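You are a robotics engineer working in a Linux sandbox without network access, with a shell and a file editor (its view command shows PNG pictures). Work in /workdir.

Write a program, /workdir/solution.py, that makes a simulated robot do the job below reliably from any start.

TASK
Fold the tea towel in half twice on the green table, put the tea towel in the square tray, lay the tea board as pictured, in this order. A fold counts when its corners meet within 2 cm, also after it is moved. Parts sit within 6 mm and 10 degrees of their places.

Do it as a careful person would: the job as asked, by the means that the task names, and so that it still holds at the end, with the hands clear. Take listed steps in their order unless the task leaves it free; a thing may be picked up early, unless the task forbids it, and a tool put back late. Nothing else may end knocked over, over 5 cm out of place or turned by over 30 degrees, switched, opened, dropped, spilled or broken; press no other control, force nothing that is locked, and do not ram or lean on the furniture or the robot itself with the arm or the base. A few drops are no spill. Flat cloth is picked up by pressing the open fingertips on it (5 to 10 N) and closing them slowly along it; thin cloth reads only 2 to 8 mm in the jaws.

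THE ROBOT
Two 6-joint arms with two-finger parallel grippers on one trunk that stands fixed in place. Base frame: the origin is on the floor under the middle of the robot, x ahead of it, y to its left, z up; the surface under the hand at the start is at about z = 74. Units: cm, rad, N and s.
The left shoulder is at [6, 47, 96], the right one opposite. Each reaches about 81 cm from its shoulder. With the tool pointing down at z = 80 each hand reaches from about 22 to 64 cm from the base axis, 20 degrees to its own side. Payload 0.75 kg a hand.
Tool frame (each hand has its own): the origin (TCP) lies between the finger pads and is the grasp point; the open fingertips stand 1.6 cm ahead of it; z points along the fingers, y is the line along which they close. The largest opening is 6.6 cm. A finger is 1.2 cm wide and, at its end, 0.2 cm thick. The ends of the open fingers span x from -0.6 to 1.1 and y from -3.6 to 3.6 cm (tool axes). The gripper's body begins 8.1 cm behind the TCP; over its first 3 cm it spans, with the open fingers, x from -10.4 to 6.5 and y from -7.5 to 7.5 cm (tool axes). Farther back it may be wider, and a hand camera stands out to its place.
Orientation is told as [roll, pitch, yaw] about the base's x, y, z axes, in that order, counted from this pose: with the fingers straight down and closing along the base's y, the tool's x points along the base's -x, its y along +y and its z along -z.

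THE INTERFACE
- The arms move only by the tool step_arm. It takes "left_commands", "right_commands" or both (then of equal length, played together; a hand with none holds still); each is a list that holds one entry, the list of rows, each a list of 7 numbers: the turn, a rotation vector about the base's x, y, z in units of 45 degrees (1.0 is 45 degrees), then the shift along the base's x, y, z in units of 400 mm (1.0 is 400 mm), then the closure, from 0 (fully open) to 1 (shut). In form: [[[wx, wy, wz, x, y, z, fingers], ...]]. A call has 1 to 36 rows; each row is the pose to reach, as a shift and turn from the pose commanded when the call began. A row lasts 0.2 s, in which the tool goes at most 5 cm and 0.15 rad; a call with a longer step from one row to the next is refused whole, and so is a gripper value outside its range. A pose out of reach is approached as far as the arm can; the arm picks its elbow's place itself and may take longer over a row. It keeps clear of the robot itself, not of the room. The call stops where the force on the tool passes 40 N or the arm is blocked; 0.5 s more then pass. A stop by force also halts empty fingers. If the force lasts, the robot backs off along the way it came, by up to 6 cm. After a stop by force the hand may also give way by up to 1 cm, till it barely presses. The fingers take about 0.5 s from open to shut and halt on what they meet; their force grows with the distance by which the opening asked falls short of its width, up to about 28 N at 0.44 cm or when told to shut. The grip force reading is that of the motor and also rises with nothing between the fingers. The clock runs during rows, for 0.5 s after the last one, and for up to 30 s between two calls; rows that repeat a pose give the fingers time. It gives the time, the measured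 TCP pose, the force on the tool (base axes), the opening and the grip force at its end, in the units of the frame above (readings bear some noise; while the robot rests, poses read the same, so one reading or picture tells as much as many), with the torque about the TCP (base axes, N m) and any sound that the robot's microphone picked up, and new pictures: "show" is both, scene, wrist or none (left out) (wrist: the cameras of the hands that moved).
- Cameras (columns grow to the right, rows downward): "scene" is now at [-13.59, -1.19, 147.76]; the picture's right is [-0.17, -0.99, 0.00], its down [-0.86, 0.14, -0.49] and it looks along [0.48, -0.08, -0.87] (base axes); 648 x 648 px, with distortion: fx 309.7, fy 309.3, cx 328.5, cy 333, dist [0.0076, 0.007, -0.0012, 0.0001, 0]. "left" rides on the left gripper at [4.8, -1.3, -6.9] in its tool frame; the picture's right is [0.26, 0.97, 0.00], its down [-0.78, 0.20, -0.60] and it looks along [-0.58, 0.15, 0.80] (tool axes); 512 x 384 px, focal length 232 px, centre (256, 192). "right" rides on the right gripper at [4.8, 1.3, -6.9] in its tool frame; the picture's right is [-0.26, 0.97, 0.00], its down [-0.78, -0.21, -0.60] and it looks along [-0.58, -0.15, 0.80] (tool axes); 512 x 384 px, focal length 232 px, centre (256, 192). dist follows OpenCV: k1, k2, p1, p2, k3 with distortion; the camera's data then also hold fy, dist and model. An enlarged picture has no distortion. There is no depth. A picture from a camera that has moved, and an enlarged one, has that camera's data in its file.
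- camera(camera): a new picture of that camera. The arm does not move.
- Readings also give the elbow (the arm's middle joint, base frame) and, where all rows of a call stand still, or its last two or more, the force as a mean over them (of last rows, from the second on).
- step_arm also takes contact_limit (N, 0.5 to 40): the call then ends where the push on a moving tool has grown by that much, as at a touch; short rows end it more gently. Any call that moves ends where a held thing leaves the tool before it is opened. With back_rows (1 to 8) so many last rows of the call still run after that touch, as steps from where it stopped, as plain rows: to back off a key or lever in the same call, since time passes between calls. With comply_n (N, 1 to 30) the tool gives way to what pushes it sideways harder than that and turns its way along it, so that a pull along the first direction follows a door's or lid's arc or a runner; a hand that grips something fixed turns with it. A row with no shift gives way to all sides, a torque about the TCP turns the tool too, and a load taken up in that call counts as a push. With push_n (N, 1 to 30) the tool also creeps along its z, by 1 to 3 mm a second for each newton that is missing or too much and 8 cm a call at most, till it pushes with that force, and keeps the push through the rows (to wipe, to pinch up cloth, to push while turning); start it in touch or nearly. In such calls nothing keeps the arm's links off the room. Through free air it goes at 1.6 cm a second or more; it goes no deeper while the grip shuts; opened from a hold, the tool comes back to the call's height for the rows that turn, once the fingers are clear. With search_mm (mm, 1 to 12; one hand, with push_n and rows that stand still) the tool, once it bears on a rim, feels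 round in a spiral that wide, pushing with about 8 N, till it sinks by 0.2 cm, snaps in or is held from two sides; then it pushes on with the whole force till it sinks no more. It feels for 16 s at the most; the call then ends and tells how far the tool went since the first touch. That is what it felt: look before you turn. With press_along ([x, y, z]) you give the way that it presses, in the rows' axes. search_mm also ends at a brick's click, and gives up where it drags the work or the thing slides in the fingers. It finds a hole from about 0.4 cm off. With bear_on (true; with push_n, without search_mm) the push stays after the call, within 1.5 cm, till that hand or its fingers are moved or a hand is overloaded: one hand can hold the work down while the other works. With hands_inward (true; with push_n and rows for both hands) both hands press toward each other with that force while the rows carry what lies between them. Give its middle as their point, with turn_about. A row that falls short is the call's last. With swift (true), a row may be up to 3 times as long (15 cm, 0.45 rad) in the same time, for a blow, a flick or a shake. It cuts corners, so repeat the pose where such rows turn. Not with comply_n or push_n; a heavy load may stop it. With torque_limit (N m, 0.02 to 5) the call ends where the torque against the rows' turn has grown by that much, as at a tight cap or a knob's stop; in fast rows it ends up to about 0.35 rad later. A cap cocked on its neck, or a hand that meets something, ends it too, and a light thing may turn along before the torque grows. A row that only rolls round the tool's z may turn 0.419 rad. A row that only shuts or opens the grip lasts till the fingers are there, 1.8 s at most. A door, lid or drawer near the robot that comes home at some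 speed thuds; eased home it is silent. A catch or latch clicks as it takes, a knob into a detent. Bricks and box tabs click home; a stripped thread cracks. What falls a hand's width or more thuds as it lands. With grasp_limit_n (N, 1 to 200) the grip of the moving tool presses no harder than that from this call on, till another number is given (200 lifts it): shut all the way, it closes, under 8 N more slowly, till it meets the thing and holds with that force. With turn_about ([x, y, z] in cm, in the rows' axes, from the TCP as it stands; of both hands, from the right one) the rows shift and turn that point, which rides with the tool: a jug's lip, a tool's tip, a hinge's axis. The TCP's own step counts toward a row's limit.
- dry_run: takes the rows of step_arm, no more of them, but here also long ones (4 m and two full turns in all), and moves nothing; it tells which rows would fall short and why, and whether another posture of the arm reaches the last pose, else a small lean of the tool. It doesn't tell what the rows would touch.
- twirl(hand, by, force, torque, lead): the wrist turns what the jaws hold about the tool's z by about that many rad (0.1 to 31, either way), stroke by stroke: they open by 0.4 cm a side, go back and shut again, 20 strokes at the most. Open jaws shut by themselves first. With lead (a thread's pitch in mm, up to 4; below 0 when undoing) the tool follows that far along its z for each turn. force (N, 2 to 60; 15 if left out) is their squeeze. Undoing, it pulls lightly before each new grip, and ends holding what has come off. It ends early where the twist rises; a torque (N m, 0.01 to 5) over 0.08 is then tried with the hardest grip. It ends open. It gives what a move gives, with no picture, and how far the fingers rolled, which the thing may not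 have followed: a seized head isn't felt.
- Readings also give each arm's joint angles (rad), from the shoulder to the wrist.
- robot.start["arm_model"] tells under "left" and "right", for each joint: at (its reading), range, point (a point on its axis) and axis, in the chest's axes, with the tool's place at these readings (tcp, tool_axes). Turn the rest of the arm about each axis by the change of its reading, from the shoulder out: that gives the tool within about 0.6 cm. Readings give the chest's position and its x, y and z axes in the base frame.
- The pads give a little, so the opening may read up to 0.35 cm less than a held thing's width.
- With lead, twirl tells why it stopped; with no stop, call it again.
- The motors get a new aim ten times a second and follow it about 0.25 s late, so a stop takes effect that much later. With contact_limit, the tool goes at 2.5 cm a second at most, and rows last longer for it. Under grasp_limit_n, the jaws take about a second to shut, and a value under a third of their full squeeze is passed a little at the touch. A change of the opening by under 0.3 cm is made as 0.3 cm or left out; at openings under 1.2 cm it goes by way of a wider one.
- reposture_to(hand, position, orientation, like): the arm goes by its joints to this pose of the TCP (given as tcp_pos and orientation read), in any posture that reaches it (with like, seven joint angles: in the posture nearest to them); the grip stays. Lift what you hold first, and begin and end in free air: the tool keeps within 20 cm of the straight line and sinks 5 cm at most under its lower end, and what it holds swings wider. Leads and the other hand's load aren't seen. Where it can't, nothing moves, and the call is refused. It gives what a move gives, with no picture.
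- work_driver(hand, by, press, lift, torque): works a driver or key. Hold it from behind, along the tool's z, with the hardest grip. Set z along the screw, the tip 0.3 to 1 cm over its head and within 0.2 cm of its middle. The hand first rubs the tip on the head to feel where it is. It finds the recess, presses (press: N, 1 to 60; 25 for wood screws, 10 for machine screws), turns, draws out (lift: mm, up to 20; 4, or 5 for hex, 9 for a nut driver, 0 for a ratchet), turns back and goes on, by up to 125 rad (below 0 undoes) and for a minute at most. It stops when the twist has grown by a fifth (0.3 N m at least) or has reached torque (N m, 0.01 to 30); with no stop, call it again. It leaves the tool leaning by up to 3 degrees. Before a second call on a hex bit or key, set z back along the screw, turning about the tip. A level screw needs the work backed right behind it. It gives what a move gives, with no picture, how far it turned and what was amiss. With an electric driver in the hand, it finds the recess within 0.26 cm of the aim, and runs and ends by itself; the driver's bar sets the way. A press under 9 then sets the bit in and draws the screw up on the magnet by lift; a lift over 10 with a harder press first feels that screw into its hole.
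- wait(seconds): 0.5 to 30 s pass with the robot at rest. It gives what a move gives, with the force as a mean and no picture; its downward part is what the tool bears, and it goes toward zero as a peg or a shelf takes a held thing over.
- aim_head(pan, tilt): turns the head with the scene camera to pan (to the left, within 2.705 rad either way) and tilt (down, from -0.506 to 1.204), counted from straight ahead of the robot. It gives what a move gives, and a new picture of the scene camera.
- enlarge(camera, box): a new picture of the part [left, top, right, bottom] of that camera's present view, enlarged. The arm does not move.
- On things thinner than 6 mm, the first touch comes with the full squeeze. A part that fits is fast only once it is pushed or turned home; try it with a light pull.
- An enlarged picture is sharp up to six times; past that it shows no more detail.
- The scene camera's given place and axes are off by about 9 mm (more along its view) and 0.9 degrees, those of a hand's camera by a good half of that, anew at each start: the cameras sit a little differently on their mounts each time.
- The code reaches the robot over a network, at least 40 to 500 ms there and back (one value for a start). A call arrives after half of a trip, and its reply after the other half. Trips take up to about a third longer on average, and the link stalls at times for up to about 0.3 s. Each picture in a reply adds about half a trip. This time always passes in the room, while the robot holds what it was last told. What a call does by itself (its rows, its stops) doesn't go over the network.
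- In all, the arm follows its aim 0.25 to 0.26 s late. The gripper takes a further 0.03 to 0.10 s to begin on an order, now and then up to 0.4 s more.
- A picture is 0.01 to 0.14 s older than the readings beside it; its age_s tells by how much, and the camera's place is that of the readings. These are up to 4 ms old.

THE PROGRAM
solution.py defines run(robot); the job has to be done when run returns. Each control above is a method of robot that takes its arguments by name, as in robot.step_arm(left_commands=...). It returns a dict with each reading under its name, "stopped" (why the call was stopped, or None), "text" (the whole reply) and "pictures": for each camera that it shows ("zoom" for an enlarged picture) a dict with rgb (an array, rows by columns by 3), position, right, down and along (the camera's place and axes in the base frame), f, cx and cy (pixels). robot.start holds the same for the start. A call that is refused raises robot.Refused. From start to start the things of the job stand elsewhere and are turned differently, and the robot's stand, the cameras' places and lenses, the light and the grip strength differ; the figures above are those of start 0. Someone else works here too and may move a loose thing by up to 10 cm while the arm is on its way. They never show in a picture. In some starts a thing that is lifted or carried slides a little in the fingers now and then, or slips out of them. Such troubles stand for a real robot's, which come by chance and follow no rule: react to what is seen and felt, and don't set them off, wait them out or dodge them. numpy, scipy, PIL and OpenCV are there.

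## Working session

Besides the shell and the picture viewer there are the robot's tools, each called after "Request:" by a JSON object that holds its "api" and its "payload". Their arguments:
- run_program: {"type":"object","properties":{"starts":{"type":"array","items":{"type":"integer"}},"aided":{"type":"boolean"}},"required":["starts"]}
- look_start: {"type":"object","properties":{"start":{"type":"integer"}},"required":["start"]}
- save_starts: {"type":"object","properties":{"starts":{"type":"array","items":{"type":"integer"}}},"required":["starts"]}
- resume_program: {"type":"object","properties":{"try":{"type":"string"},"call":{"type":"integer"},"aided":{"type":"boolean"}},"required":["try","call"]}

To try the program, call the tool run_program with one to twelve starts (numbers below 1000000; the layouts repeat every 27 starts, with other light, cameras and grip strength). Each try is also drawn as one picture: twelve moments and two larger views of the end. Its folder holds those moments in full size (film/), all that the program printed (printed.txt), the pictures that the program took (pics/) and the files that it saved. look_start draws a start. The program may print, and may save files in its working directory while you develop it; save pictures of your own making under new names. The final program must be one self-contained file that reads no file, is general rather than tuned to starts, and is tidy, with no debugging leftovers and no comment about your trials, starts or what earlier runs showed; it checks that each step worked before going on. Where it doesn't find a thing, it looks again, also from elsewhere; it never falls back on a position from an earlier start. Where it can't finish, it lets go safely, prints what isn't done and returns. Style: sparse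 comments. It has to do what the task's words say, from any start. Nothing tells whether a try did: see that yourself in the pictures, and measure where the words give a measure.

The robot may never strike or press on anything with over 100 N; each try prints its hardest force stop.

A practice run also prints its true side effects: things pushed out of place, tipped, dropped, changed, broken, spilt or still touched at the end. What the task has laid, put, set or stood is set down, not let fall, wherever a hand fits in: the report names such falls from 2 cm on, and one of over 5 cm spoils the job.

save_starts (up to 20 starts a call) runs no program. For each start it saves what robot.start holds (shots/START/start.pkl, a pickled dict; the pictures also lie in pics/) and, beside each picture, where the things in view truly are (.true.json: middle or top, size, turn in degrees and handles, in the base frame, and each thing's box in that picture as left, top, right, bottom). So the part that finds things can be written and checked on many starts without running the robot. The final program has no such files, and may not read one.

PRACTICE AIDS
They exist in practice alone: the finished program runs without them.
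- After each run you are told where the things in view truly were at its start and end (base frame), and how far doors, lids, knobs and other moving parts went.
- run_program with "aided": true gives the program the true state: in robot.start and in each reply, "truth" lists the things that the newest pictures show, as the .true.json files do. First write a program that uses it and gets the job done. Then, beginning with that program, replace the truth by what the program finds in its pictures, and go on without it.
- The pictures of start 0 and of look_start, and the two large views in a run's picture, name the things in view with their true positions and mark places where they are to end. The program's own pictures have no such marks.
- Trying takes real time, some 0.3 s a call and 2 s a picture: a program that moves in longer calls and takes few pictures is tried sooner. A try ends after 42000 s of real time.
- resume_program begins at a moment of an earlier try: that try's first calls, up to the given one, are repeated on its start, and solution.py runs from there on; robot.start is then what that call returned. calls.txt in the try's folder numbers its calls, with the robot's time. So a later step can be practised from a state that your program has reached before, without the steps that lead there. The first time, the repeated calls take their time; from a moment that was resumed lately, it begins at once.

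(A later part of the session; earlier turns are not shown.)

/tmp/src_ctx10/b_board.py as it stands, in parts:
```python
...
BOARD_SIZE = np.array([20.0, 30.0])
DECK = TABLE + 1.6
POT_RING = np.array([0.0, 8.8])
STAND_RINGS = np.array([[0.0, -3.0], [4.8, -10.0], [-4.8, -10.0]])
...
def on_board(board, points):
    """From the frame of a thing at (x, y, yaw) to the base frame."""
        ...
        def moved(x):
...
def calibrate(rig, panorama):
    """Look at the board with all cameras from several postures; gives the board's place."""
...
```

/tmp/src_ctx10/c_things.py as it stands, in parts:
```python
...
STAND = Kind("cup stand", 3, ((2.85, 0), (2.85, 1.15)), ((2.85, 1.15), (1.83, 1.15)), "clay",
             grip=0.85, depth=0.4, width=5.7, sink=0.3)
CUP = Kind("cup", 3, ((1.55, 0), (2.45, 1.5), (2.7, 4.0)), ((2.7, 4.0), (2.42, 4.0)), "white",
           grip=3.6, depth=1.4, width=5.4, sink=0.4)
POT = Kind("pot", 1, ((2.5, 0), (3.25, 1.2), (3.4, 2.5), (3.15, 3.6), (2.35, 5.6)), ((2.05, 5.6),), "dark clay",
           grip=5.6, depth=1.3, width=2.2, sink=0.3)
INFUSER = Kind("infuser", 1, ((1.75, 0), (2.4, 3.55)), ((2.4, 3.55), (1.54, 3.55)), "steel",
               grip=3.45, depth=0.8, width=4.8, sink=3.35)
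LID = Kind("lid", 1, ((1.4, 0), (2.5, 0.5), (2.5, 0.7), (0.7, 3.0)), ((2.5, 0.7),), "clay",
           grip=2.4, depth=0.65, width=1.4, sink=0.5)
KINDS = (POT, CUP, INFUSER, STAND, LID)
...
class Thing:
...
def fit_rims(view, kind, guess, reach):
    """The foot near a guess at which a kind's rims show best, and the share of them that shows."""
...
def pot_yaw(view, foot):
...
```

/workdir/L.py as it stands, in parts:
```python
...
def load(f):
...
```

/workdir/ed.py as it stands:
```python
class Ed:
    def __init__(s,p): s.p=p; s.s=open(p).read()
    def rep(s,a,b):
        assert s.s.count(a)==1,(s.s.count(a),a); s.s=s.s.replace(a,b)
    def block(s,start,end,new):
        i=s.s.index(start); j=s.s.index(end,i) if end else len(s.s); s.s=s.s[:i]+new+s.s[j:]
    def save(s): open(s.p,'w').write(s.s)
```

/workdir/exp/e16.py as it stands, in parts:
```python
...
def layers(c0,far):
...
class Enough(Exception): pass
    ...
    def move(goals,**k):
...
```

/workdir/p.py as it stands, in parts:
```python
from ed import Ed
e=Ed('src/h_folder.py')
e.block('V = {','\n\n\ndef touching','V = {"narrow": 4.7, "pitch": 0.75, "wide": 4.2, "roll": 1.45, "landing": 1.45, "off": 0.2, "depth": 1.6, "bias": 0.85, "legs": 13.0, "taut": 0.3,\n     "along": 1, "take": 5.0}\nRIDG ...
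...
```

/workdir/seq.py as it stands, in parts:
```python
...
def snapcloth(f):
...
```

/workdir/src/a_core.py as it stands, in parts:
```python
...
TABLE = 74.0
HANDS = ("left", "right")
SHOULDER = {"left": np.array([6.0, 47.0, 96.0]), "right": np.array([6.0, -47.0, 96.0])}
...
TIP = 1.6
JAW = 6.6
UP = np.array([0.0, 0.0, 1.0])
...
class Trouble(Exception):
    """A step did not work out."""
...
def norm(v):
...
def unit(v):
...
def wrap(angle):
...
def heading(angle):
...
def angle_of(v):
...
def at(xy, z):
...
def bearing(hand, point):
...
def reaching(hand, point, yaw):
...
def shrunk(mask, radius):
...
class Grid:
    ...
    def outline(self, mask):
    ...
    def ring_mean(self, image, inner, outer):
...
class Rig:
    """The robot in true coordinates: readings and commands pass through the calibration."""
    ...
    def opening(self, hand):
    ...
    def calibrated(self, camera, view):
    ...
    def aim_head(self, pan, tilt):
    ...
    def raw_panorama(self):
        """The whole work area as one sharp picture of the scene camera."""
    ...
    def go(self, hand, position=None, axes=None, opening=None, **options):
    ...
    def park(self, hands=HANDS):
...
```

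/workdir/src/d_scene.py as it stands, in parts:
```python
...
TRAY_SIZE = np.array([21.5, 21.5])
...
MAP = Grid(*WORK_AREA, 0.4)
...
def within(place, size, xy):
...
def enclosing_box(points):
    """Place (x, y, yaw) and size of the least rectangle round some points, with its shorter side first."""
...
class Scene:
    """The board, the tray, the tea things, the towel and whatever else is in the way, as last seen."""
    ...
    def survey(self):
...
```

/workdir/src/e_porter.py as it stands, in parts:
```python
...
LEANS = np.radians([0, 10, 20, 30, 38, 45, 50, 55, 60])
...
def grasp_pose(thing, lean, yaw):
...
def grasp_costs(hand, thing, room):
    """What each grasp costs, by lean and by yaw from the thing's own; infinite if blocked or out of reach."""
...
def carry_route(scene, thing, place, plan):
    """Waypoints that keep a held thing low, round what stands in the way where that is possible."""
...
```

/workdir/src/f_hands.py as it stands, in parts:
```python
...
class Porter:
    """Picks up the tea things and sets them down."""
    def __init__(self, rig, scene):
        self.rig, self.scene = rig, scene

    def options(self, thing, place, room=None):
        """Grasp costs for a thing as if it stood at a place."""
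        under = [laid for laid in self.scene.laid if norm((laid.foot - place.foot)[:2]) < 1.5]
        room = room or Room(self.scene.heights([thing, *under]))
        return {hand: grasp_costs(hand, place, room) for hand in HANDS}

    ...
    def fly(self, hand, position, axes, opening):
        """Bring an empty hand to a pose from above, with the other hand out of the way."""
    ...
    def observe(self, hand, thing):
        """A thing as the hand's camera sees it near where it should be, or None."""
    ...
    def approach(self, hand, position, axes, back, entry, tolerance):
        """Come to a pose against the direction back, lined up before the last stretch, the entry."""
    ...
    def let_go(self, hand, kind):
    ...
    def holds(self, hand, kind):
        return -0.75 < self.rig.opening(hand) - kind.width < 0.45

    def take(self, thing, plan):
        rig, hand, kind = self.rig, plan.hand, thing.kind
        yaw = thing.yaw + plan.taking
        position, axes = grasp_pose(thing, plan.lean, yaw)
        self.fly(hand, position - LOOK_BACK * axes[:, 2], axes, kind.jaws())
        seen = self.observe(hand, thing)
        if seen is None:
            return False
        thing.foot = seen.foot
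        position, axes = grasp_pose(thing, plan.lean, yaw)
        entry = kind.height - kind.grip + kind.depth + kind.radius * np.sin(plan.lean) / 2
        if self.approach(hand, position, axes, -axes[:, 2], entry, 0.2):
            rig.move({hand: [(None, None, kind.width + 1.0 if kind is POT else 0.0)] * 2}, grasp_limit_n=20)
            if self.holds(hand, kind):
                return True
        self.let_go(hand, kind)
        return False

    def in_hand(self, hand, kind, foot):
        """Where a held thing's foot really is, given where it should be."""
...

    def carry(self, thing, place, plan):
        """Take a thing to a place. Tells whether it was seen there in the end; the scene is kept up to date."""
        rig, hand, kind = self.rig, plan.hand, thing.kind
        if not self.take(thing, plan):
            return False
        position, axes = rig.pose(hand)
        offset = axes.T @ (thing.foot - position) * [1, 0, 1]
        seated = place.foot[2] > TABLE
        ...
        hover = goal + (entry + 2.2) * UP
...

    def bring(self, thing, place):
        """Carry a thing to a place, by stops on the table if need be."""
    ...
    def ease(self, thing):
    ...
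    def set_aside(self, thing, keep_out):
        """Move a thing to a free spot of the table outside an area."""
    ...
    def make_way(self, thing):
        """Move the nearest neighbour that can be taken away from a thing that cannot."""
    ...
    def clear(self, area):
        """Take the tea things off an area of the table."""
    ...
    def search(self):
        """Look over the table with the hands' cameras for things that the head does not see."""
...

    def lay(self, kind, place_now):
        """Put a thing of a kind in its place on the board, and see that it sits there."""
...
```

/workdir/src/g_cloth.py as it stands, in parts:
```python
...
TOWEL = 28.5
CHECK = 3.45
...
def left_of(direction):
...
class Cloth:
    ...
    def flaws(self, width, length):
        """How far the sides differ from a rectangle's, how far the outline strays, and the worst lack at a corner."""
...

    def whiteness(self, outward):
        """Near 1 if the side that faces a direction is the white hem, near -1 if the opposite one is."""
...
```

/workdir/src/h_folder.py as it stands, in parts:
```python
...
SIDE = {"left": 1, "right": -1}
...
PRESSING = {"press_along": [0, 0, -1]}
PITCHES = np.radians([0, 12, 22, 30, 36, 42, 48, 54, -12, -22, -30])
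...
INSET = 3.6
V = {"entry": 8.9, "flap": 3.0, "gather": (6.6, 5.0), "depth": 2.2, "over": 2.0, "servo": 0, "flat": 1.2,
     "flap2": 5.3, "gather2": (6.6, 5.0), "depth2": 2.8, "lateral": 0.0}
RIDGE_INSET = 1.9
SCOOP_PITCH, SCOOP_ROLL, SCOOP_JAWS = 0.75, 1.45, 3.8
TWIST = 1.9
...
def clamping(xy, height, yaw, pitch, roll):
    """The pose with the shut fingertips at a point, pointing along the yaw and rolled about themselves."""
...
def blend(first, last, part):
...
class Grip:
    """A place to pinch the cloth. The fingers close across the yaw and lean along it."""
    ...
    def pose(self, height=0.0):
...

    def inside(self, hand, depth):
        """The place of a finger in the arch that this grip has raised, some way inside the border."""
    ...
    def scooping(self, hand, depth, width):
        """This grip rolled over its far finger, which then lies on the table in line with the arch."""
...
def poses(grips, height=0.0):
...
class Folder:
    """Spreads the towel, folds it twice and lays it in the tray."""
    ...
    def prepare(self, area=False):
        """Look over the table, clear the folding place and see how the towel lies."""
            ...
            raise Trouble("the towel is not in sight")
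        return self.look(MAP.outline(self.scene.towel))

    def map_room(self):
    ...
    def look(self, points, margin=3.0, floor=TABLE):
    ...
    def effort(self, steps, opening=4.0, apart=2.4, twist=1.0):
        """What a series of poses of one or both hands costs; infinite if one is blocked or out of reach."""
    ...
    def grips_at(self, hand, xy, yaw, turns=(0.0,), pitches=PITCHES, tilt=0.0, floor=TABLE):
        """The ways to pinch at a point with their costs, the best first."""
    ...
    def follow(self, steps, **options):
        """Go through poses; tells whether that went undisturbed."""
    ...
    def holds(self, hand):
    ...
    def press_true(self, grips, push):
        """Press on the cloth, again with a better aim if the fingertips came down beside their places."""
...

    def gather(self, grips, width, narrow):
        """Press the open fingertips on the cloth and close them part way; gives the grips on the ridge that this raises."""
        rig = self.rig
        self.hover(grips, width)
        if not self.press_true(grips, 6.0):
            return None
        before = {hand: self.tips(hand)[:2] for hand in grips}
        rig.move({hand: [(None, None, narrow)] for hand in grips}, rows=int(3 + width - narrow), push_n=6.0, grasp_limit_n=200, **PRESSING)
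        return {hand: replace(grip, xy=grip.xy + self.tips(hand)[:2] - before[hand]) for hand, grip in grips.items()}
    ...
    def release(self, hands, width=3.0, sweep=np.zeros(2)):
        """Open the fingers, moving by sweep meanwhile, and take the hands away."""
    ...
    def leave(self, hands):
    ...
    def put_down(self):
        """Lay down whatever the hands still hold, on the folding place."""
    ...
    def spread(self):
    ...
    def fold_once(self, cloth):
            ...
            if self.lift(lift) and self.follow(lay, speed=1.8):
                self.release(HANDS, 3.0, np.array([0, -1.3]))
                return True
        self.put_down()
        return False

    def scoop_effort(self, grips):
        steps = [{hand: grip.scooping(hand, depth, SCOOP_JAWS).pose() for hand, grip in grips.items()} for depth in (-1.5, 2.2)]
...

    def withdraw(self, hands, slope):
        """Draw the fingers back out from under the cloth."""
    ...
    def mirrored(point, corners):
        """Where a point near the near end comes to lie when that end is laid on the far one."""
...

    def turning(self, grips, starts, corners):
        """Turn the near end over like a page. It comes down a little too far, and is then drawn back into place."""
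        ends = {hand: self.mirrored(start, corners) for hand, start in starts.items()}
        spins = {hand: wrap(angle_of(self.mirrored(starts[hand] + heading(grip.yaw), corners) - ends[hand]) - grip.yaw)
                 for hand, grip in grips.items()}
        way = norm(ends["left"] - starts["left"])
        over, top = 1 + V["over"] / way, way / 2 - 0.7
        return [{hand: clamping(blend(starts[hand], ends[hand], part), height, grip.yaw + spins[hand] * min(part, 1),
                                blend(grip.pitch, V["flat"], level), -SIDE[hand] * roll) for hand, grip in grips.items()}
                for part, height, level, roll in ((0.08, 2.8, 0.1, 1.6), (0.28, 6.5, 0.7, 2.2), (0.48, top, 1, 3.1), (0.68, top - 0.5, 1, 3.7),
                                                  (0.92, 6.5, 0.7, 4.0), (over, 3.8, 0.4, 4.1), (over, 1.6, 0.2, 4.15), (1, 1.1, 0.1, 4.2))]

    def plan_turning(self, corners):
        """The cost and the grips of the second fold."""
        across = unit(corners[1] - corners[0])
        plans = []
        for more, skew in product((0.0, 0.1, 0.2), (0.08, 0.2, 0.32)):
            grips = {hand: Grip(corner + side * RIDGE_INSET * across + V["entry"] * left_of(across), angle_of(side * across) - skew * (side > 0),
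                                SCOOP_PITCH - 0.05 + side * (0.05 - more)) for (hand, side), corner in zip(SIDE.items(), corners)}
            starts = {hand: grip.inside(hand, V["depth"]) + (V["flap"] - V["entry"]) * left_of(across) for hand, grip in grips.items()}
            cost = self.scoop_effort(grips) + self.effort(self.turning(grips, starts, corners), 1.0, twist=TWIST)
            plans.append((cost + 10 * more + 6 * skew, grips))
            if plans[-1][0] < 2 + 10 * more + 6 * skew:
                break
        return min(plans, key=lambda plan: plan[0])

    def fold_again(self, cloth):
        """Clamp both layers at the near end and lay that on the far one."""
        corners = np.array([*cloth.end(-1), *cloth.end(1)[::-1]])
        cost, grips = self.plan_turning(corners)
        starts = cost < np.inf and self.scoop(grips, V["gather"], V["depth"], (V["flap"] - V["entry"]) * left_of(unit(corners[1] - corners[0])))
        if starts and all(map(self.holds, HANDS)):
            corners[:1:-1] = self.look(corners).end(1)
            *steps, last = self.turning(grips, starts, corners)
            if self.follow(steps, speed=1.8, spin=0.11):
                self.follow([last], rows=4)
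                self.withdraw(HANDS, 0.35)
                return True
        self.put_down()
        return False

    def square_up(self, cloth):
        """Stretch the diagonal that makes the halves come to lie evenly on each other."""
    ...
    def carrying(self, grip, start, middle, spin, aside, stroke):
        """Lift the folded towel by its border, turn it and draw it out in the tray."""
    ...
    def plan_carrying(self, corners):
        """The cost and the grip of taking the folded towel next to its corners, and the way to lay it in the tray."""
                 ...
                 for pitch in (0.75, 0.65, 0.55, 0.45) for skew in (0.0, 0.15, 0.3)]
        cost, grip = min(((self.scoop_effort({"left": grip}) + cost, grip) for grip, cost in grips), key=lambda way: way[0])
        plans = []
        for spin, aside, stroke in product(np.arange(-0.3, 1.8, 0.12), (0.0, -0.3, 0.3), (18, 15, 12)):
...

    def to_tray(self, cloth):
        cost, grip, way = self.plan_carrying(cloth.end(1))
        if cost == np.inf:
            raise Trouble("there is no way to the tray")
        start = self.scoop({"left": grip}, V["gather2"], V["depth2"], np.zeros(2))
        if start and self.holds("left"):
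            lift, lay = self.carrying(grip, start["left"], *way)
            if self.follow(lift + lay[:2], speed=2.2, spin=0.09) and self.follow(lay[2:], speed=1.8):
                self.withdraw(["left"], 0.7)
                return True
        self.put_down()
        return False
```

View /workdir/pics/a.png

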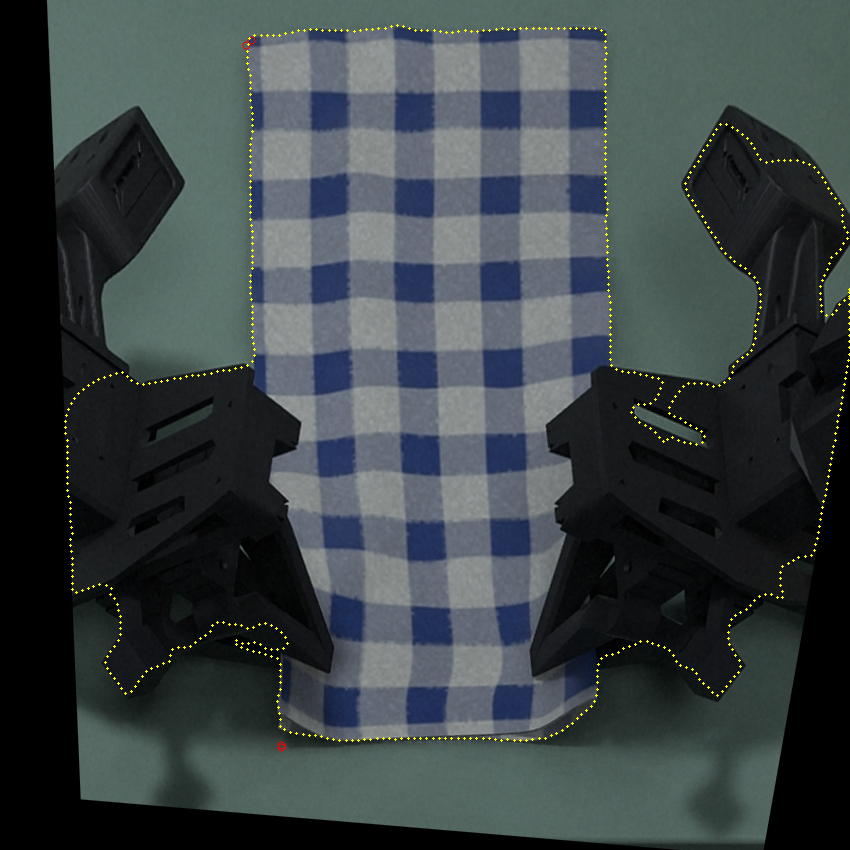

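```bash
cd /workdir && python3 - <<'E'
from ed import Ed
e=Ed('src/g_cloth.py')
e.rep('''    def whiteness(self, outward):''','''    def beyond(self, point, outward):
        """How far the side that runs near a point lies beyond it."""
        ahead, aside = ((self.outline - point) @ np.c_[outward, left_of(outward)]).T
        near = ahead[(np.abs(aside) < 2.5) & (np.abs(ahead) < 4)]
        return np.median(near) if len(near) else 0.0

    def evenness(self):
        """The worst local likeness of the top face to one even pattern of checks."""
        inside = shrunk(self.mask, 12)
        ink = (self.ink - self.ink[inside].mean()) * inside
        yaw = enclosing_box(self.outline)[0][2]
        pattern = 0.0
        for axis in (yaw, yaw + np.pi / 2):
            waves = np.exp(2j * np.pi / CHECK * self.grid.xy[inside] @ heading(axis + np.arange(-0.2, 0.21, 0.02)).T)
            parts = ink[inside] @ waves
            pattern += np.real(waves * np.conj(parts))[:, np.argmax(np.abs(parts))]
        model = np.zeros(ink.shape)
        model[inside] = pattern
        both, first, second = (self.grid.ring_mean(image, 0, 2.6)[inside] for image in (ink * model, ink ** 2, model ** 2))
        return np.min(both / np.sqrt(first * second))

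    def whiteness(self, outward):''')
e.save()
E
cat > d12.py <<'E'
from dry import *
import re
rows=[]
for f in sorted(glob.glob('runs/07[0-7]_start*/s[0-9][0-9][0-9].png')):
    d=pickle.load(open(f[:-4]+'.pkl','rb')); c=d['corners']
    if c is None: continue
    D=np.sort(cdist(c,c)[np.triu_indices(4,1)])
    kind='strip' if D[1]<5 and D[2]>20 else 'square' if (D[-1]<17 and D[2]<5 and int(f[5:8])>=75) or D[-1]<5 else None
    if not kind or 's227' in f and '077' in f: continue
    try:
        v,cl=snapcloth(f); fl=cl.flaws(14.25,28.5 if kind=='strip' else 14.25)
        rows.append((kind,D[1] if kind=='strip' else D[-1],f[5:-4].replace('_start',':'),np.round(fl[0],1),round(fl[1],1),round(fl[2],1),round(cl.evenness(),2),round(cl.area/(TOWEL**2/(2 if kind=='strip' else 4)),2)))
    except Exception as e: rows.append((kind,D[-1],f,repr(e)[:40]))
for r in sorted(rows,key=lambda r:r[:2]): print(r[0][:2],'%.1f'%r[1],*r[2:])
E
python3 d12.py > /tmp/o.txt; wc -l /tmp/o.txt; grep ^sq /tmp/o.txt | awk 'NR%2==0 || /07[67]/' | cut -c1-100; grep ^st /tmp/o.txt | awk 'NR%3==0 || $2>1.7' | cut -c1-100
```

```text
118 /tmp/o.txt
sq 1.0 072:57/s244 [ 0.7  0.4 -0.3  1. ] 0.3 0.5 0.67 1.07
sq 1.9 075:84/s264 [ 0.4 -0.9  0.5  0.7] 0.8 1.0 0.13 1.01
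sq 2.1 070:3/s205 [ 0.9  1.1 -0.   0.9] 0.7 1.0 0.12 1.11
sq 2.3 070:21/s285 [1.2 0.6 1.  1. ] 0.9 1.0 -0.09 1.14
sq 2.3 070:21/s254 [1.1 0.9 0.2 1.5] 1.5 1.8 0.39 1.13
sq 2.4 072:39/s196 [ 0.9  0.6 -0.6  1.2] 1.0 1.0 0.61 1.08
sq 2.5 070:1/s285 [ 1.1  0.7 -1.3  2.5] 1.0 1.3 0.12 1.09
sq 2.6 070:12/s190 [ 0.7  0.4 -0.3  1.6] 0.6 0.8 -0.37 1.09
sq 2.6 074:39/s211 [0.8 0.9 0.4 2.4] 0.9 1.0 0.1 1.16
sq 2.9 072:95/s246 [ 2.2  0.1 -0.3  3.1] 1.4 1.8 0.46 1.15
sq 3.0 075:12/s185 [0.3 0.5 0.3 1.2] 0.8 1.0 0.72 1.09
sq 3.1 075:57/s222 [ 2.1  2.3 -0.9  1.5] 1.7 2.0 0.4 1.17
sq 3.1 072:39/s213 [ 2.6  1.4 -0.3 -0.7] 1.2 1.7 -0.34 1.1
sq 3.2 075:48/s208 [ 1.4  2.5 -0.2  2. ] 1.3 1.5 0.66 1.19
sq 3.4 070:5/s330 [ 1.  -0.   0.2  3.1] 1.7 2.1 0.45 1.12
sq 3.5 077:41/s250 [0.3 1.  0.  0.8] 0.4 0.6 0.4 1.08
sq 3.5 070:2/s217 [ 0.5  0.8 -0.2  2.4] 0.8 0.9 0.35 1.13
sq 3.7 077:41/s299 [1.1 0.7 0.9 1.5] 0.9 1.0 0.56 1.14
sq 3.7 073:39/s199 [0.3 1.7 0.1 3.5] 1.7 2.1 -0.38 1.17
sq 3.8 070:3/s220 [ 0.3  1.3 -0.1  0.6] 1.4 0.6 0.38 1.09
sq 3.8 075:48/s251 [ 0.8  0.5  0.7 -0.5] 1.4 1.8 -0.24 1.05
sq 4.2 075:21/s199 [0.4 2.2 0.3 2.8] 0.8 1.0 0.67 1.2
sq 4.5 071:8/s324 [ 3.2  0.5 -0.6  2.9] 2.2 2.7 0.24 1.16
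sq 4.6 071:21/s301 [0.2 1.3 0.8 1.9] 2.0 1.8 -0.18 1.15
sq 4.9 071:9/s317 [0.4 1.2 0.1 4.2] 1.6 2.2 -0.17 1.19
sq 15.8 076:41/s216 [ 0.3  1.4 -0.1  0.7] 1.3 1.6 -0.08 1.08
st 0.5 074:39/s152 [0.1 0.3 0.2 0.3] 0.4 0.6 0.78 1.03
st 0.6 072:30/s225 [-0.1 -0.1  0.2  0.3] 0.4 0.6 0.78 1.01
st 0.7 070:12/s152 [ 0.3  0.1 -0.3  0.6] 0.7 0.7 0.44 1.01
st 0.8 077:41/s155 [-0.2 -0.3  0.2  0.3] 0.5 0.6 0.72 1.01
st 0.8 072:12/s152 [ 0.4  0.3 -0.4  0.4] 0.7 0.7 0.35 1.01
st 0.9 072:48/s189 [ 0.2 -0.2 -0.   0.4] 0.5 0.5 0.77 1.02
st 0.9 070:2/s186 [-0.1  0.3 -0.1  0.5] 0.6 0.8 0.29 1.01
st 0.9 070:17/s146 [-0.1 -0.2 -0.2  0.6] 0.6 0.9 0.77 1.0
st 1.0 071:14/s174 [ 0.9 -4.8  0.5  0.7] 1.7 2.5 -0.75 0.93
st 1.1 072:21/s214 [ 0.  -0.1 -0.1  0.5] 0.5 0.5 0.79 1.01
st 1.1 070:14/s168 [-0.1 -0.1  0.3  0.6] 0.5 0.6 0.75 1.02
st 1.2 071:14/s205 [ 0.2 -5.6  1.2  0.4] 2.1 2.6 -0.47 0.91
st 1.2 075:21/s154 [-0.1 -0.4  0.1  1.1] 0.8 1.1 0.63 1.01
st 1.3 071:2/s200 [-0.2  0.1 -0.3  0.7] 0.8 0.6 0.35 1.0
st 1.3 070:6/s190 [ 0.2 -0.  -1.   0.1] 0.3 0.5 0.24 0.98
st 1.5 071:2/s255 [ 0.2 -2.6  0.   0.2] 1.2 1.5 0.05 0.96
st 1.5 071:21/s264 [-0.4 -2.9  0.3 -0.4] 1.1 1.3 0.32 0.93
st 1.6 071:2/s231 [ 0.  -1.6 -0.1 -0.7] 1.1 1.4 0.26 0.96
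st 1.6 071:8/s287 [-0.2 -3.2  0.5 -4.2] 0.9 1.3 -0.24 0.88
st 1.8 071:4/s282 [ 0.  -1.9 -0.1  0.2] 1.1 1.4 0.21 0.97
st 1.8 071:9/s280 [-0.4 -3.6  0.4 -4.1] 0.9 1.1 -0.1 0.87
st 1.9 071:9/s253 [ 0.2 -2.1 -0.1 -0.1] 1.0 1.3 0.38 0.96
st 2.4 071:4/s258 [-0.  -0.4  0.1 -0.4] 1.2 1.5 0.23 0.99
st 2.8 071:4/s310 [-0.1 -2.5 -0.   0.2] 1.4 1.7 0.31 0.95
st 3.2 071:0/s229 [0.5 0.1 0.  0.1] 1.4 1.6 0.19 1.01
st 3.4 071:0/s256 [ 0.4 -3.4  0.  -2.3] 1.5 1.8 0.09 0.91
st 3.5 071:3/s247 [ 0.1 -3.9  0.2 -2.7] 1.6 2.0 0.16 0.89
st 3.5 071:0/s287 [ 0.3 -4.2 -0.1 -2.9] 1.4 1.7 -0.02 0.88
st 3.6 071:3/s278 [ 0.1 -3.6  0.5 -5. ] 1.4 1.6 -0.21 0.86
```

```bash
cd /workdir && cp src/h_folder.py data/h_folder_077.py && python3 - <<'E'
from ed import Ed
e=Ed('src/h_folder.py')
e.block('V = {"entry"','RIDGE_INSET','''V = {"flap": 2.8, "narrow": 4.9, "depth": 2.0, "flat": 1.2, "apart": 0.5, "bias": 0.6,
     "flap2": 5.3, "narrow2": 4.6, "depth2": 2.4, "lateral": 0.0, "square": 1}
''')
e.rep('''    def gather(self, grips, width, narrow):
        """Press the open fingertips on the cloth and close them part way; gives the grips on the ridge that this raises."""
        rig = self.rig
        self.hover(grips, width)
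''','''    def gather(self, grips, narrow):
        """Press the open fingertips on the cloth and close them part way; gives the grips on the arch that this raises."""
        rig = self.rig
        self.hover(grips, JAW)
''')
e.rep('''rows=int(3 + width - narrow), push_n=6.0''','''rows=5, push_n=6.0''')
e.block('    def scoop_effort(self','    def withdraw(self','''    def scoop_effort(self, grips, run=np.zeros(2)):
        steps = [{hand: grip.moved(shift).scooping(hand, depth, SCOOP_JAWS).pose() for hand, grip in grips.items()}
                 for shift, depth in ((0, -1.5), (0, 2.2), (run, 2.2))]
        return self.effort(steps, SCOOP_JAWS, 1.0, TWIST)

    def enter(self, arches, depth):
        """Slide a finger along the table into the mouth of each arch; tells whether nothing was in the way."""
        rig = self.rig
        outside, inside = ({hand: arch.scooping(hand, way, SCOOP_JAWS) for hand, arch in arches.items()} for way in (-1.5, depth))
        self.hover(outside, SCOOP_JAWS)
        if not self.press_true(outside, 3.0):
            return False
        rig.move({hand: [(at(grip.pose()[0], rig.position(hand)[2]), None, None)] for hand, grip in inside.items()},
                 rows=7, push_n=2.0, **PRESSING)
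        return self.follow([poses(inside, 0.3)], rows=2)

    def clamp(self, arches, depth, layers):
        """Close the upper fingers on the lower ones; gives where they hold, if they hold so many layers."""
        rig = self.rig
        rig.move({hand: [(*arch.scooping(hand, depth, 0.0).pose(0.4), 0.0)] for hand, arch in arches.items()}, rows=8, grasp_limit_n=200)
        if all(0.035 + 0.073 * layers < rig.opening(hand) < 0.7 for hand in arches):
            return {hand: (rig.position(hand) + TIP * rig.axes(hand)[:, 2])[:2] for hand in arches}
        return None

''')
e.block('    def turning(self','    def square_up(self','''    def turning(self, grips, starts, corners):
        """Turn the near end over like a page, with the hands a little farther apart and their other sides up."""
        ends = {hand: self.mirrored(start, corners) + [-V["bias"], SIDE[hand] * V["apart"]] for hand, start in starts.items()}
        spins = {hand: wrap(angle_of(self.mirrored(starts[hand] + heading(grip.yaw), corners) - self.mirrored(starts[hand], corners)) - grip.yaw)
                 for hand, grip in grips.items()}
        top = norm(ends["left"] - starts["left"]) / 2 - 1.2
        return [{hand: clamping(blend(starts[hand], ends[hand], part), height, grip.yaw + spins[hand] * part,
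                                blend(grip.pitch, V["flat"], level), -SIDE[hand] * roll) for hand, grip in grips.items()}
                for part, height, level, roll in ((0.08, 2.8, 0.1, 1.6), (0.28, 6.5, 0.7, 2.2), (0.48, top, 1, 3.1), (0.68, top - 0.7, 1, 3.7),
                                                  (0.87, 6.0, 0.6, 4.0), (0.96, 3.4, 0.3, 4.15), (1, 1.6, 0.1, 4.2))]

    def plan_turning(self, corners):
        """The cost of the second fold, its grips halfway along the borders, and the way from there to the near end."""
        middles = (corners[:2] + corners[:1:-1]) / 2
        near = corners[:2].mean(0) - middles.mean(0)
        across, run = left_of(unit(near)), near - V["flap"] * unit(near)
        plans = []
        for more, skew in product((0.0, 0.1, 0.2), (0.08, 0.2, 0.32)):
            grips = {hand: Grip(middle + side * RIDGE_INSET * across, angle_of(side * across) - skew * (side > 0),
                                SCOOP_PITCH - 0.05 + side * (0.05 - more)) for (hand, side), middle in zip(SIDE.items(), middles)}
            starts = {hand: grip.inside(hand, V["depth"]) + run for hand, grip in grips.items()}
            cost = self.effort([poses(grips)], JAW, 1.0, TWIST) + self.scoop_effort(grips, run)
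            cost += self.effort(self.turning(grips, starts, corners), 1.0, twist=TWIST)
            plans.append((cost + 10 * more + 6 * skew, grips, run))
            if cost < 2:
                break
        return min(plans, key=lambda plan: plan[0])

    def fold_again(self, cloth):
        """Get a finger under both layers on each side, run it along to the near end, clamp that and lay it on the far one."""
        corners = np.array([*cloth.end(-1), *cloth.end(1)[::-1]])
        cost, grips, run = self.plan_turning(corners)
        if cost == np.inf:
            return self.porter.clear(within(at(corners[2:].mean(0), 0.0), np.array([24, 50]), MAP.xy))
        arches = self.gather(grips, V["narrow"])
        if not (arches and self.follow([poses(arches, 3.5)], rows=3) and self.enter(arches, V["depth"])):
            return self.release(HANDS, SCOOP_JAWS)
        arches = {hand: arch.moved(run) for hand, arch in arches.items()}
        self.follow([{hand: arch.scooping(hand, V["depth"], SCOOP_JAWS).pose(0.3) for hand, arch in arches.items()}], speed=0.8)
        starts = self.clamp(arches, V["depth"], 2)
        if starts:
            cloth = self.look(corners)
            for end, outward in ((corners[:2], unit(run)), (corners[2:], -unit(run))):
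                end += cloth.beyond(end.mean(0), outward) * outward
            *steps, last = self.turning(grips, starts, corners)
            if not (self.follow(steps, speed=1.8, spin=0.11) and self.follow([last], rows=4)):
                return self.put_down()
        return self.withdraw(HANDS, 0.35)

''')
e.rep('''    def inside(self, hand, depth):''','''    def moved(self, shift):
        return replace(self, xy=self.xy + shift)

    def inside(self, hand, depth):''')
e.rep('''        cost, grip = min(((self.scoop_effort({"left": grip}) + cost, grip) for grip, cost in grips), key=lambda way: way[0])
''','''        cost, grip = min(((self.scoop_effort({"left": grip}) + cost, grip) for grip, cost in grips), key=lambda way: way[0])
''')
e.block('    def to_tray(self',None,'''    def to_tray(self, cloth):
        """While the right hand holds an arch up, the left one takes all four layers; it lays them in the tray."""
        left, right = corners = cloth.end(1)
        cost, grip, way = self.plan_carrying(corners)
        helpers = self.grips_at("right", grip.xy + 2.4 * heading(grip.yaw), angle_of(left - right), (0.0, -0.15, 0.15), PITCHES[4:8])
        if cost == np.inf or not helpers:
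            return self.porter.clear(within(at(left, 0.0), np.array([28, 50]), MAP.xy))
        helper = helpers[0][1]
        arch = self.gather({"right": helper}, V["narrow2"])
        if not arch:
            return self.leave(["right"])
        ahead = left_of(unit(right - left))
        arches = {"left": grip.moved(((arch["right"].xy - helper.xy) @ ahead) * ahead)}
        inside = self.enter(arches, V["depth2"])
        self.follow([poses(arch, 4)], rows=3)
        start = inside and self.clamp(arches, V["depth2"], 4)
        if start:
            self.rig.park(["right"])
            lift, lay = self.carrying(grip, start["left"], *way)
            if not (self.follow(lift + lay[:2], speed=2.2, spin=0.09) and self.follow(lay[2:], speed=1.8)):
                return self.put_down()
        return self.withdraw(["left"], 0.7)

    # ------------------------------------------------------------ all in turn

    def stage(self, cloth):
        """How far the towel is: 1 folded once, 2 folded twice, 3 in the tray; 0 if it is not folded neatly."""
        try:
            sides, stray, lack = cloth.flaws(TOWEL / 2, TOWEL / 2)
        except Trouble:
            return 0
        if stray > 1.5 or lack > 1.9 or cloth.evenness() < 0.0:
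            return 0
        if np.abs(sides - [0, TOWEL / 2, 0, TOWEL / 2]).max() < 1.6:
            return 1
        if np.abs(sides).max() < 2.2:
            return 2 + within(self.scene.tray, TRAY_SIZE - 13, cloth.middle)
        return 0

    def fold_and_stow(self):
        """Do one step after the other, look after each, and begin anew where the folds are not neat."""
        for _ in range(4):
            cloth = self.spread()
            if V["square"] and self.square_up(cloth):
                cloth = self.prepare()
            self.fold_once(cloth)
            for _ in range(7):
                cloth = self.prepare()
                stage = self.stage(cloth)
                if stage == 3:
                    return
                if not stage:
                    break
                (self.fold_again if stage == 1 else self.to_tray)(cloth)
        raise Trouble("the towel could not be folded neatly and put in the tray")
''')
e.rep('''                self.release(HANDS, 3.0, np.array([0, -1.3]))
                return True
        self.put_down()
        return False
''','''                return self.release(HANDS, 3.0, np.array([0, -1.3]))
        return self.put_down()
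''')
e.rep('''        return self.look(MAP.outline(self.scene.towel))
''','''        outline = MAP.outline(self.scene.towel)
        return self.look(outline, floor=self.scene.floor(outline.mean(0)))
''')
e.save()

e=Ed('src/f_hands.py')
e.rep('''        self.rig, self.scene = rig, scene

''','''        self.rig, self.scene = rig, scene
        self.lost = {kind: np.zeros((len(LEANS), 1)) for kind in KINDS}

''')
e.rep('''        return {hand: grasp_costs(hand, place, room) for hand in HANDS}''','''        return {hand: grasp_costs(hand, place, room) + self.lost[thing.kind] for hand in HANDS}''')
e.rep('''        return -0.75 < self.rig.opening(hand) - kind.width < 0.45
''','''        return -0.75 < self.rig.opening(hand) - kind.width < (0.9 if kind is POT else 0.45)
''')
e.rep('''kind.width + 1.0 if kind is POT else 0.0)] * 2}, grasp_limit_n=20)
            if self.holds(hand, kind):
                return True
''','''kind.width + 1.5 if kind is POT else 0.0)] * 2}, grasp_limit_n=20)
            if self.holds(hand, kind):
                return True
        self.lost[kind][LEANS == plan.lean] += 0.7
''')
e.block('    def carry(self','    def bring(self','''    def travel(self, hand, kind, route):
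        """Follow a route with a thing in the hand, on from where a stop comes; tells whether the thing got through."""
        for _ in range(3):
            stopped = self.rig.move({hand: route[:1] + route}, speed=3.4)
            if not stopped or not self.holds(hand, kind):
                break
            route = route[np.argmin([norm(position - self.rig.position(hand)) for position, _, _ in route]):]
        return not stopped and self.holds(hand, kind)

    def set_down(self, hand, place, axes, offset):
        """Lower a held thing into its place; on the board its seat in the fingers is looked at first."""
        rig, kind = self.rig, place.kind
        seated = place.foot[2] > TABLE
        entry, drop = kind.sink * seated, 0.6 * (kind is INFUSER and seated)
        for attempt in range(3):
            if attempt:
                rig.go(hand, place.foot + (entry + 2.2) * UP - axes @ offset, axes)
            if seated:
                position, held = rig.pose(hand)
                offset = held.T @ (self.in_hand(hand, kind, position + held @ offset) - position)
            if self.approach(hand, place.foot + drop * UP - axes @ offset, axes, UP, entry - drop, 0.12 if seated else 0.6):
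                return True
            if not self.holds(hand, kind):
                break
        return False

    def carry(self, thing, place, plan):
        """Take a thing to a place. Tells whether it was seen there in the end; the scene is kept up to date."""
        rig, hand, kind = self.rig, plan.hand, thing.kind
        if not self.take(thing, plan):
            return False
        position, axes = rig.pose(hand)
        offset = axes.T @ (thing.foot - position) * [1, 0, 1]
        route = carry_route(self.scene, thing, place, plan)
        goal, axes = grasp_pose(place, plan.lean, place.yaw + plan.setting)
        hover = goal + (kind.sink * (place.foot[2] > TABLE) + 2.2) * UP
        route += [(at(hover, max(hover[2] + 0.8, route[-1][0][2])), None, None), (hover, None, None)]
        arrived = self.travel(hand, kind, route)
        if not (arrived and self.set_down(hand, place, axes, offset)):
            self.lost[kind][LEANS == plan.lean] += 0.7
            if self.holds(hand, kind):
                foot = rig.position(hand) + rig.axes(hand) @ offset
                floor = place.foot[2] if arrived else self.scene.floor(foot)
                rig.go(hand, rig.position(hand) - (foot[2] - floor) * UP, speed=0.5, contact_limit=12)
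        self.let_go(hand, kind)
        seen = self.observe(hand, place) if arrived else None
        if seen is not None:
            thing.foot, thing.proof, thing.yaw = seen.foot, seen.proof, place.yaw
        return seen is not None

''')
e.block('    def lay(self',None,'''    def inspect(self, thing):
        """Look at a thing on the board from close by; tells whether it is still there."""
        top = thing.foot + thing.kind.height * UP
        axes = reaching("right", top + 6 * UP, bearing("right", top))
        self.fly("right", top - (DECK + 10.5 - top[2]).clip(6.5, None) * axes[:, 2], axes, JAW)
        seen = self.observe("right", thing)
        if seen is None or norm(seen.foot - thing.foot) > 0.6:
            return False
        thing.foot = seen.foot
        return True

    def sits(self, thing, place):
        """Whether a thing that was just set down stands level in its place; the pot's turn is judged by the head's view."""
        if thing.kind is POT:
            self.rig.park()
            thing.yaw = pot_yaw(self.rig.look("scene", thing.foot + 3 * UP, 11), thing.foot)
        return thing.proof > 0.68 and norm(thing.foot - place.foot) < 0.42 and abs(wrap(thing.yaw - place.yaw)) < 0.125

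    def vacancy(self):
        """The next place to fill, in the leaflet's order, and the thing under it; None if the board is laid."""
        board = self.scene.board
        laid = {kind: [thing for thing in self.scene.laid if thing.kind is kind] for kind in KINDS}
        rings = sorted(at(on_board(board, STAND_RINGS), DECK), key=lambda ring: -norm(ring - SHOULDER["right"]))
        places = [(Thing(STAND, ring), None) for ring in rings]
        places += [(Thing(CUP, stand.foot + 0.8 * UP), stand) for stand in laid[STAND]]
        places += [(Thing(POT, at(on_board(board, POT_RING), DECK), board[2]), None)]
        places += [(Thing(INFUSER, pot.foot + 2.2 * UP), pot) for pot in laid[POT]]
        places += [(Thing(LID, infuser.foot + 2.85 * UP), infuser) for infuser in laid[INFUSER]]
        return next(((place, base) for place, base in places
                     if all(norm(thing.foot - place.foot) > 1.5 for thing in laid[place.kind])), None)

    def review(self):
        """Look over the table, and from close by at what does not show where it was laid."""
        scene = self.scene
        scene.survey()
        for thing in list(scene.laid):
            if all(norm(above.foot[:2] - thing.foot[:2]) > 1.5 or above.foot[2] <= thing.foot[2] for above in scene.laid):
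                foot, proof = fit_rims(scene.view, thing.kind, thing.foot, 0.8)
                if (proof < 0.45 or norm(foot - thing.foot) > 0.6) and not self.inspect(thing):
                    scene.laid.remove(thing)
                    scene.survey()

    def lay_board(self):
        """Fill place after place; what does not sit well goes back to the table and is laid anew."""
        scene = self.scene
        for _ in range(24):
            self.review()
            if not self.vacancy():
                return
            if not any(thing.kind is self.vacancy()[0].kind for thing in scene.loose):
                self.search()
            place, base = self.vacancy()
            choice = [(self.ease(thing) + 0.03 * norm(thing.foot - place.foot), thing)
                      for thing in scene.loose if thing.kind is place.kind]
            cost, thing = min(choice, key=lambda entry: entry[0], default=(np.inf, None))
            if cost == np.inf:
                if thing is not None:
                    self.make_way(thing)
            elif self.bring(thing, place):
                if self.sits(thing, place):
                    scene.loose.remove(thing)
                    scene.laid.append(thing)
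                elif self.set_aside(thing, within(scene.board, BOARD_SIZE, MAP.xy)) and base is not None:
                    self.inspect(base)
        raise Trouble(f"a {self.vacancy()[0].kind.name} could not be put in its place")
''')
e.save()
open('src/i_main.py','w').write('''

# ---------------------------------------------------------------- the job

HEAD_AIMS = ((-0.08, 0.87), (-0.2, 0.92), (0.03, 0.8))


def look_round(rig):
    """Calibrate on the tea board and map the table; where that fails, again with the head turned otherwise."""
    for pan, tilt in HEAD_AIMS:
        rig.park()
        rig.aim_head(pan, tilt)
        try:
            panorama = rig.raw_panorama()
            return Scene(rig, calibrate(rig, panorama), rig.calibrated("scene", panorama))
        except Trouble as trouble:
            failure = trouble
    raise failure


def run(robot):
    rig, folder = Rig(robot), None
    undone = ["fold the towel twice and put it in the tray", "lay the tea board"]
    try:
        scene = look_round(rig)
        porter = Porter(rig, scene)
        folder = Folder(rig, scene, porter)
        for step in (folder.fold_and_stow, porter.lay_board):
            step()
            undone.pop(0)
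    except (Trouble, robot.Refused) as trouble:
        print(f"Not done: {'; '.join(undone)} ({trouble}).")
        if folder is not None and any(rig.closure.values()):
            folder.put_down()
    rig.park()
''')
E
grep -n "def bring" -A10 src/f_hands.py | head -3; sed -n 60,128p src/b_board.py
```

```text
193:    def bring(self, thing, place):
194-        """Carry a thing to a place, by stops on the table if need be."""
195-        for _ in range(4):
        found = (dark * offsets).sum(1, keepdims=True) / dark.sum(1, keepdims=True)
    return pixels + found * normals, normals, (ridge.max(1) > 0.22) & view.inside(pixels, 4)


def ring_votes(view, grid):
    rgb = grid.rectify(view, view.rgb, DECK + 0.13).astype(np.float32) + 4
    rgb = cv2.GaussianBlur(rgb, (0, 0), 0.7)
    redness = np.log(rgb[..., 0] / rgb[..., 1]) - 0.5 * np.log(rgb[..., 1])
    size = int(1.1 / grid.step) | 1
    thin = cv2.morphologyEx(redness, cv2.MORPH_TOPHAT, np.ones((size, size), np.uint8))
    thin = np.minimum(thin, 0.6) * (rgb[..., 0] > 1.3 * rgb[..., 1])
    return grid.ring_mean(thin, 2.85, 3.5) - grid.ring_mean(thin, 1.0, 2.4)


def search_board(view, grid, yaws):
    """The (x, y, yaw) at which the four rings show best, and how well."""
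    votes = ring_votes(view, grid)
    best, board = -1.0, None
    for yaw in yaws:
        shifts = on_board([0, 0, yaw], np.vstack([POT_RING, STAND_RINGS])) / grid.step
        total = sum(cv2.warpAffine(votes, np.c_[np.eye(2), -shift[::-1]], grid.shape[::-1]) for shift in shifts)
        if total.max() > best:
            best, board = total.max(), np.append(grid.peak(total), yaw)
    return board, best


def fit_marks(moved, size):
    """Fit the parameters of moved(x) -> (view, board) to the marks; gives them and their covariance."""
    x = np.zeros(size)
    for reach in (1.0, 0.7, 0.5, 0.4, 0.3, 0.25):
        view, board = moved(x)
        pixels, normals, seen = probe_marks(view, board, reach)
        seen &= ON_RING | (reach < 0.45)
        if seen.sum() < 30:
            return None

        def misfit(x):
            camera, place = moved(x)
            return ((camera.project(on_board(place, MARKS[seen])) - pixels[seen]) * normals[seen]).sum(1)

        scale = np.median(view.pixels_per_cm(on_board(board, MARKS)))
        fit = least_squares(misfit, x, loss="soft_l1" if reach > 0.45 else "cauchy", f_scale=0.2 * reach * scale)
        x = fit.x
    if np.sum(np.abs(fit.fun) < 0.07 * scale) < 70:
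        return None
    return x, np.linalg.inv(fit.jac.T @ fit.jac + 1e-6 * np.eye(size)) * (0.05 * scale) ** 2


def camera_on_board(view, board):
    """Pose of a camera in the board's frame, from the marks alone, with its covariance."""
    centre, origin = at([0, 0], DECK), np.zeros(3)
    grid, yaws = Grid(board[:2] - 26, board[:2] + 26, 0.2), board[2] + np.radians(np.arange(-12, 13, 3))
    sight = unit(at(board, DECK) - view.position)
    across = unit(np.cross(sight, UP))
    tilts = [turn(nod * across + roll * sight) for nod in np.linspace(-0.14, 0.14, 9) for roll in (-0.07, 0, 0.07)]
    guesses = [view.placed(view.position, tilt @ view.axes) for tilt in tilts]
    found = [(guess, *search_board(guess, grid, yaws)) for guess in guesses]
    for guess, seen, _ in sorted(found, key=lambda entry: -entry[2])[:3]:
        position, axes = rz(-seen[2]) @ (guess.position - at(seen, 0.0)), rz(-seen[2]) @ guess.axes

        def moved(x):
            return view.placed(centre + turn(x[:3]) @ (position - centre) + x[3:], turn(x[:3]) @ axes), origin

        fit = fit_marks(moved, 6)
        if fit is not None:
            camera = moved(fit[0])[0]
            lever = np.eye(6)
            lever[3:, :3] = np.cross(np.eye(3), camera.position - centre).T
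            return camera.position, camera.axes, lever @ fit[1] @ lever.T
```

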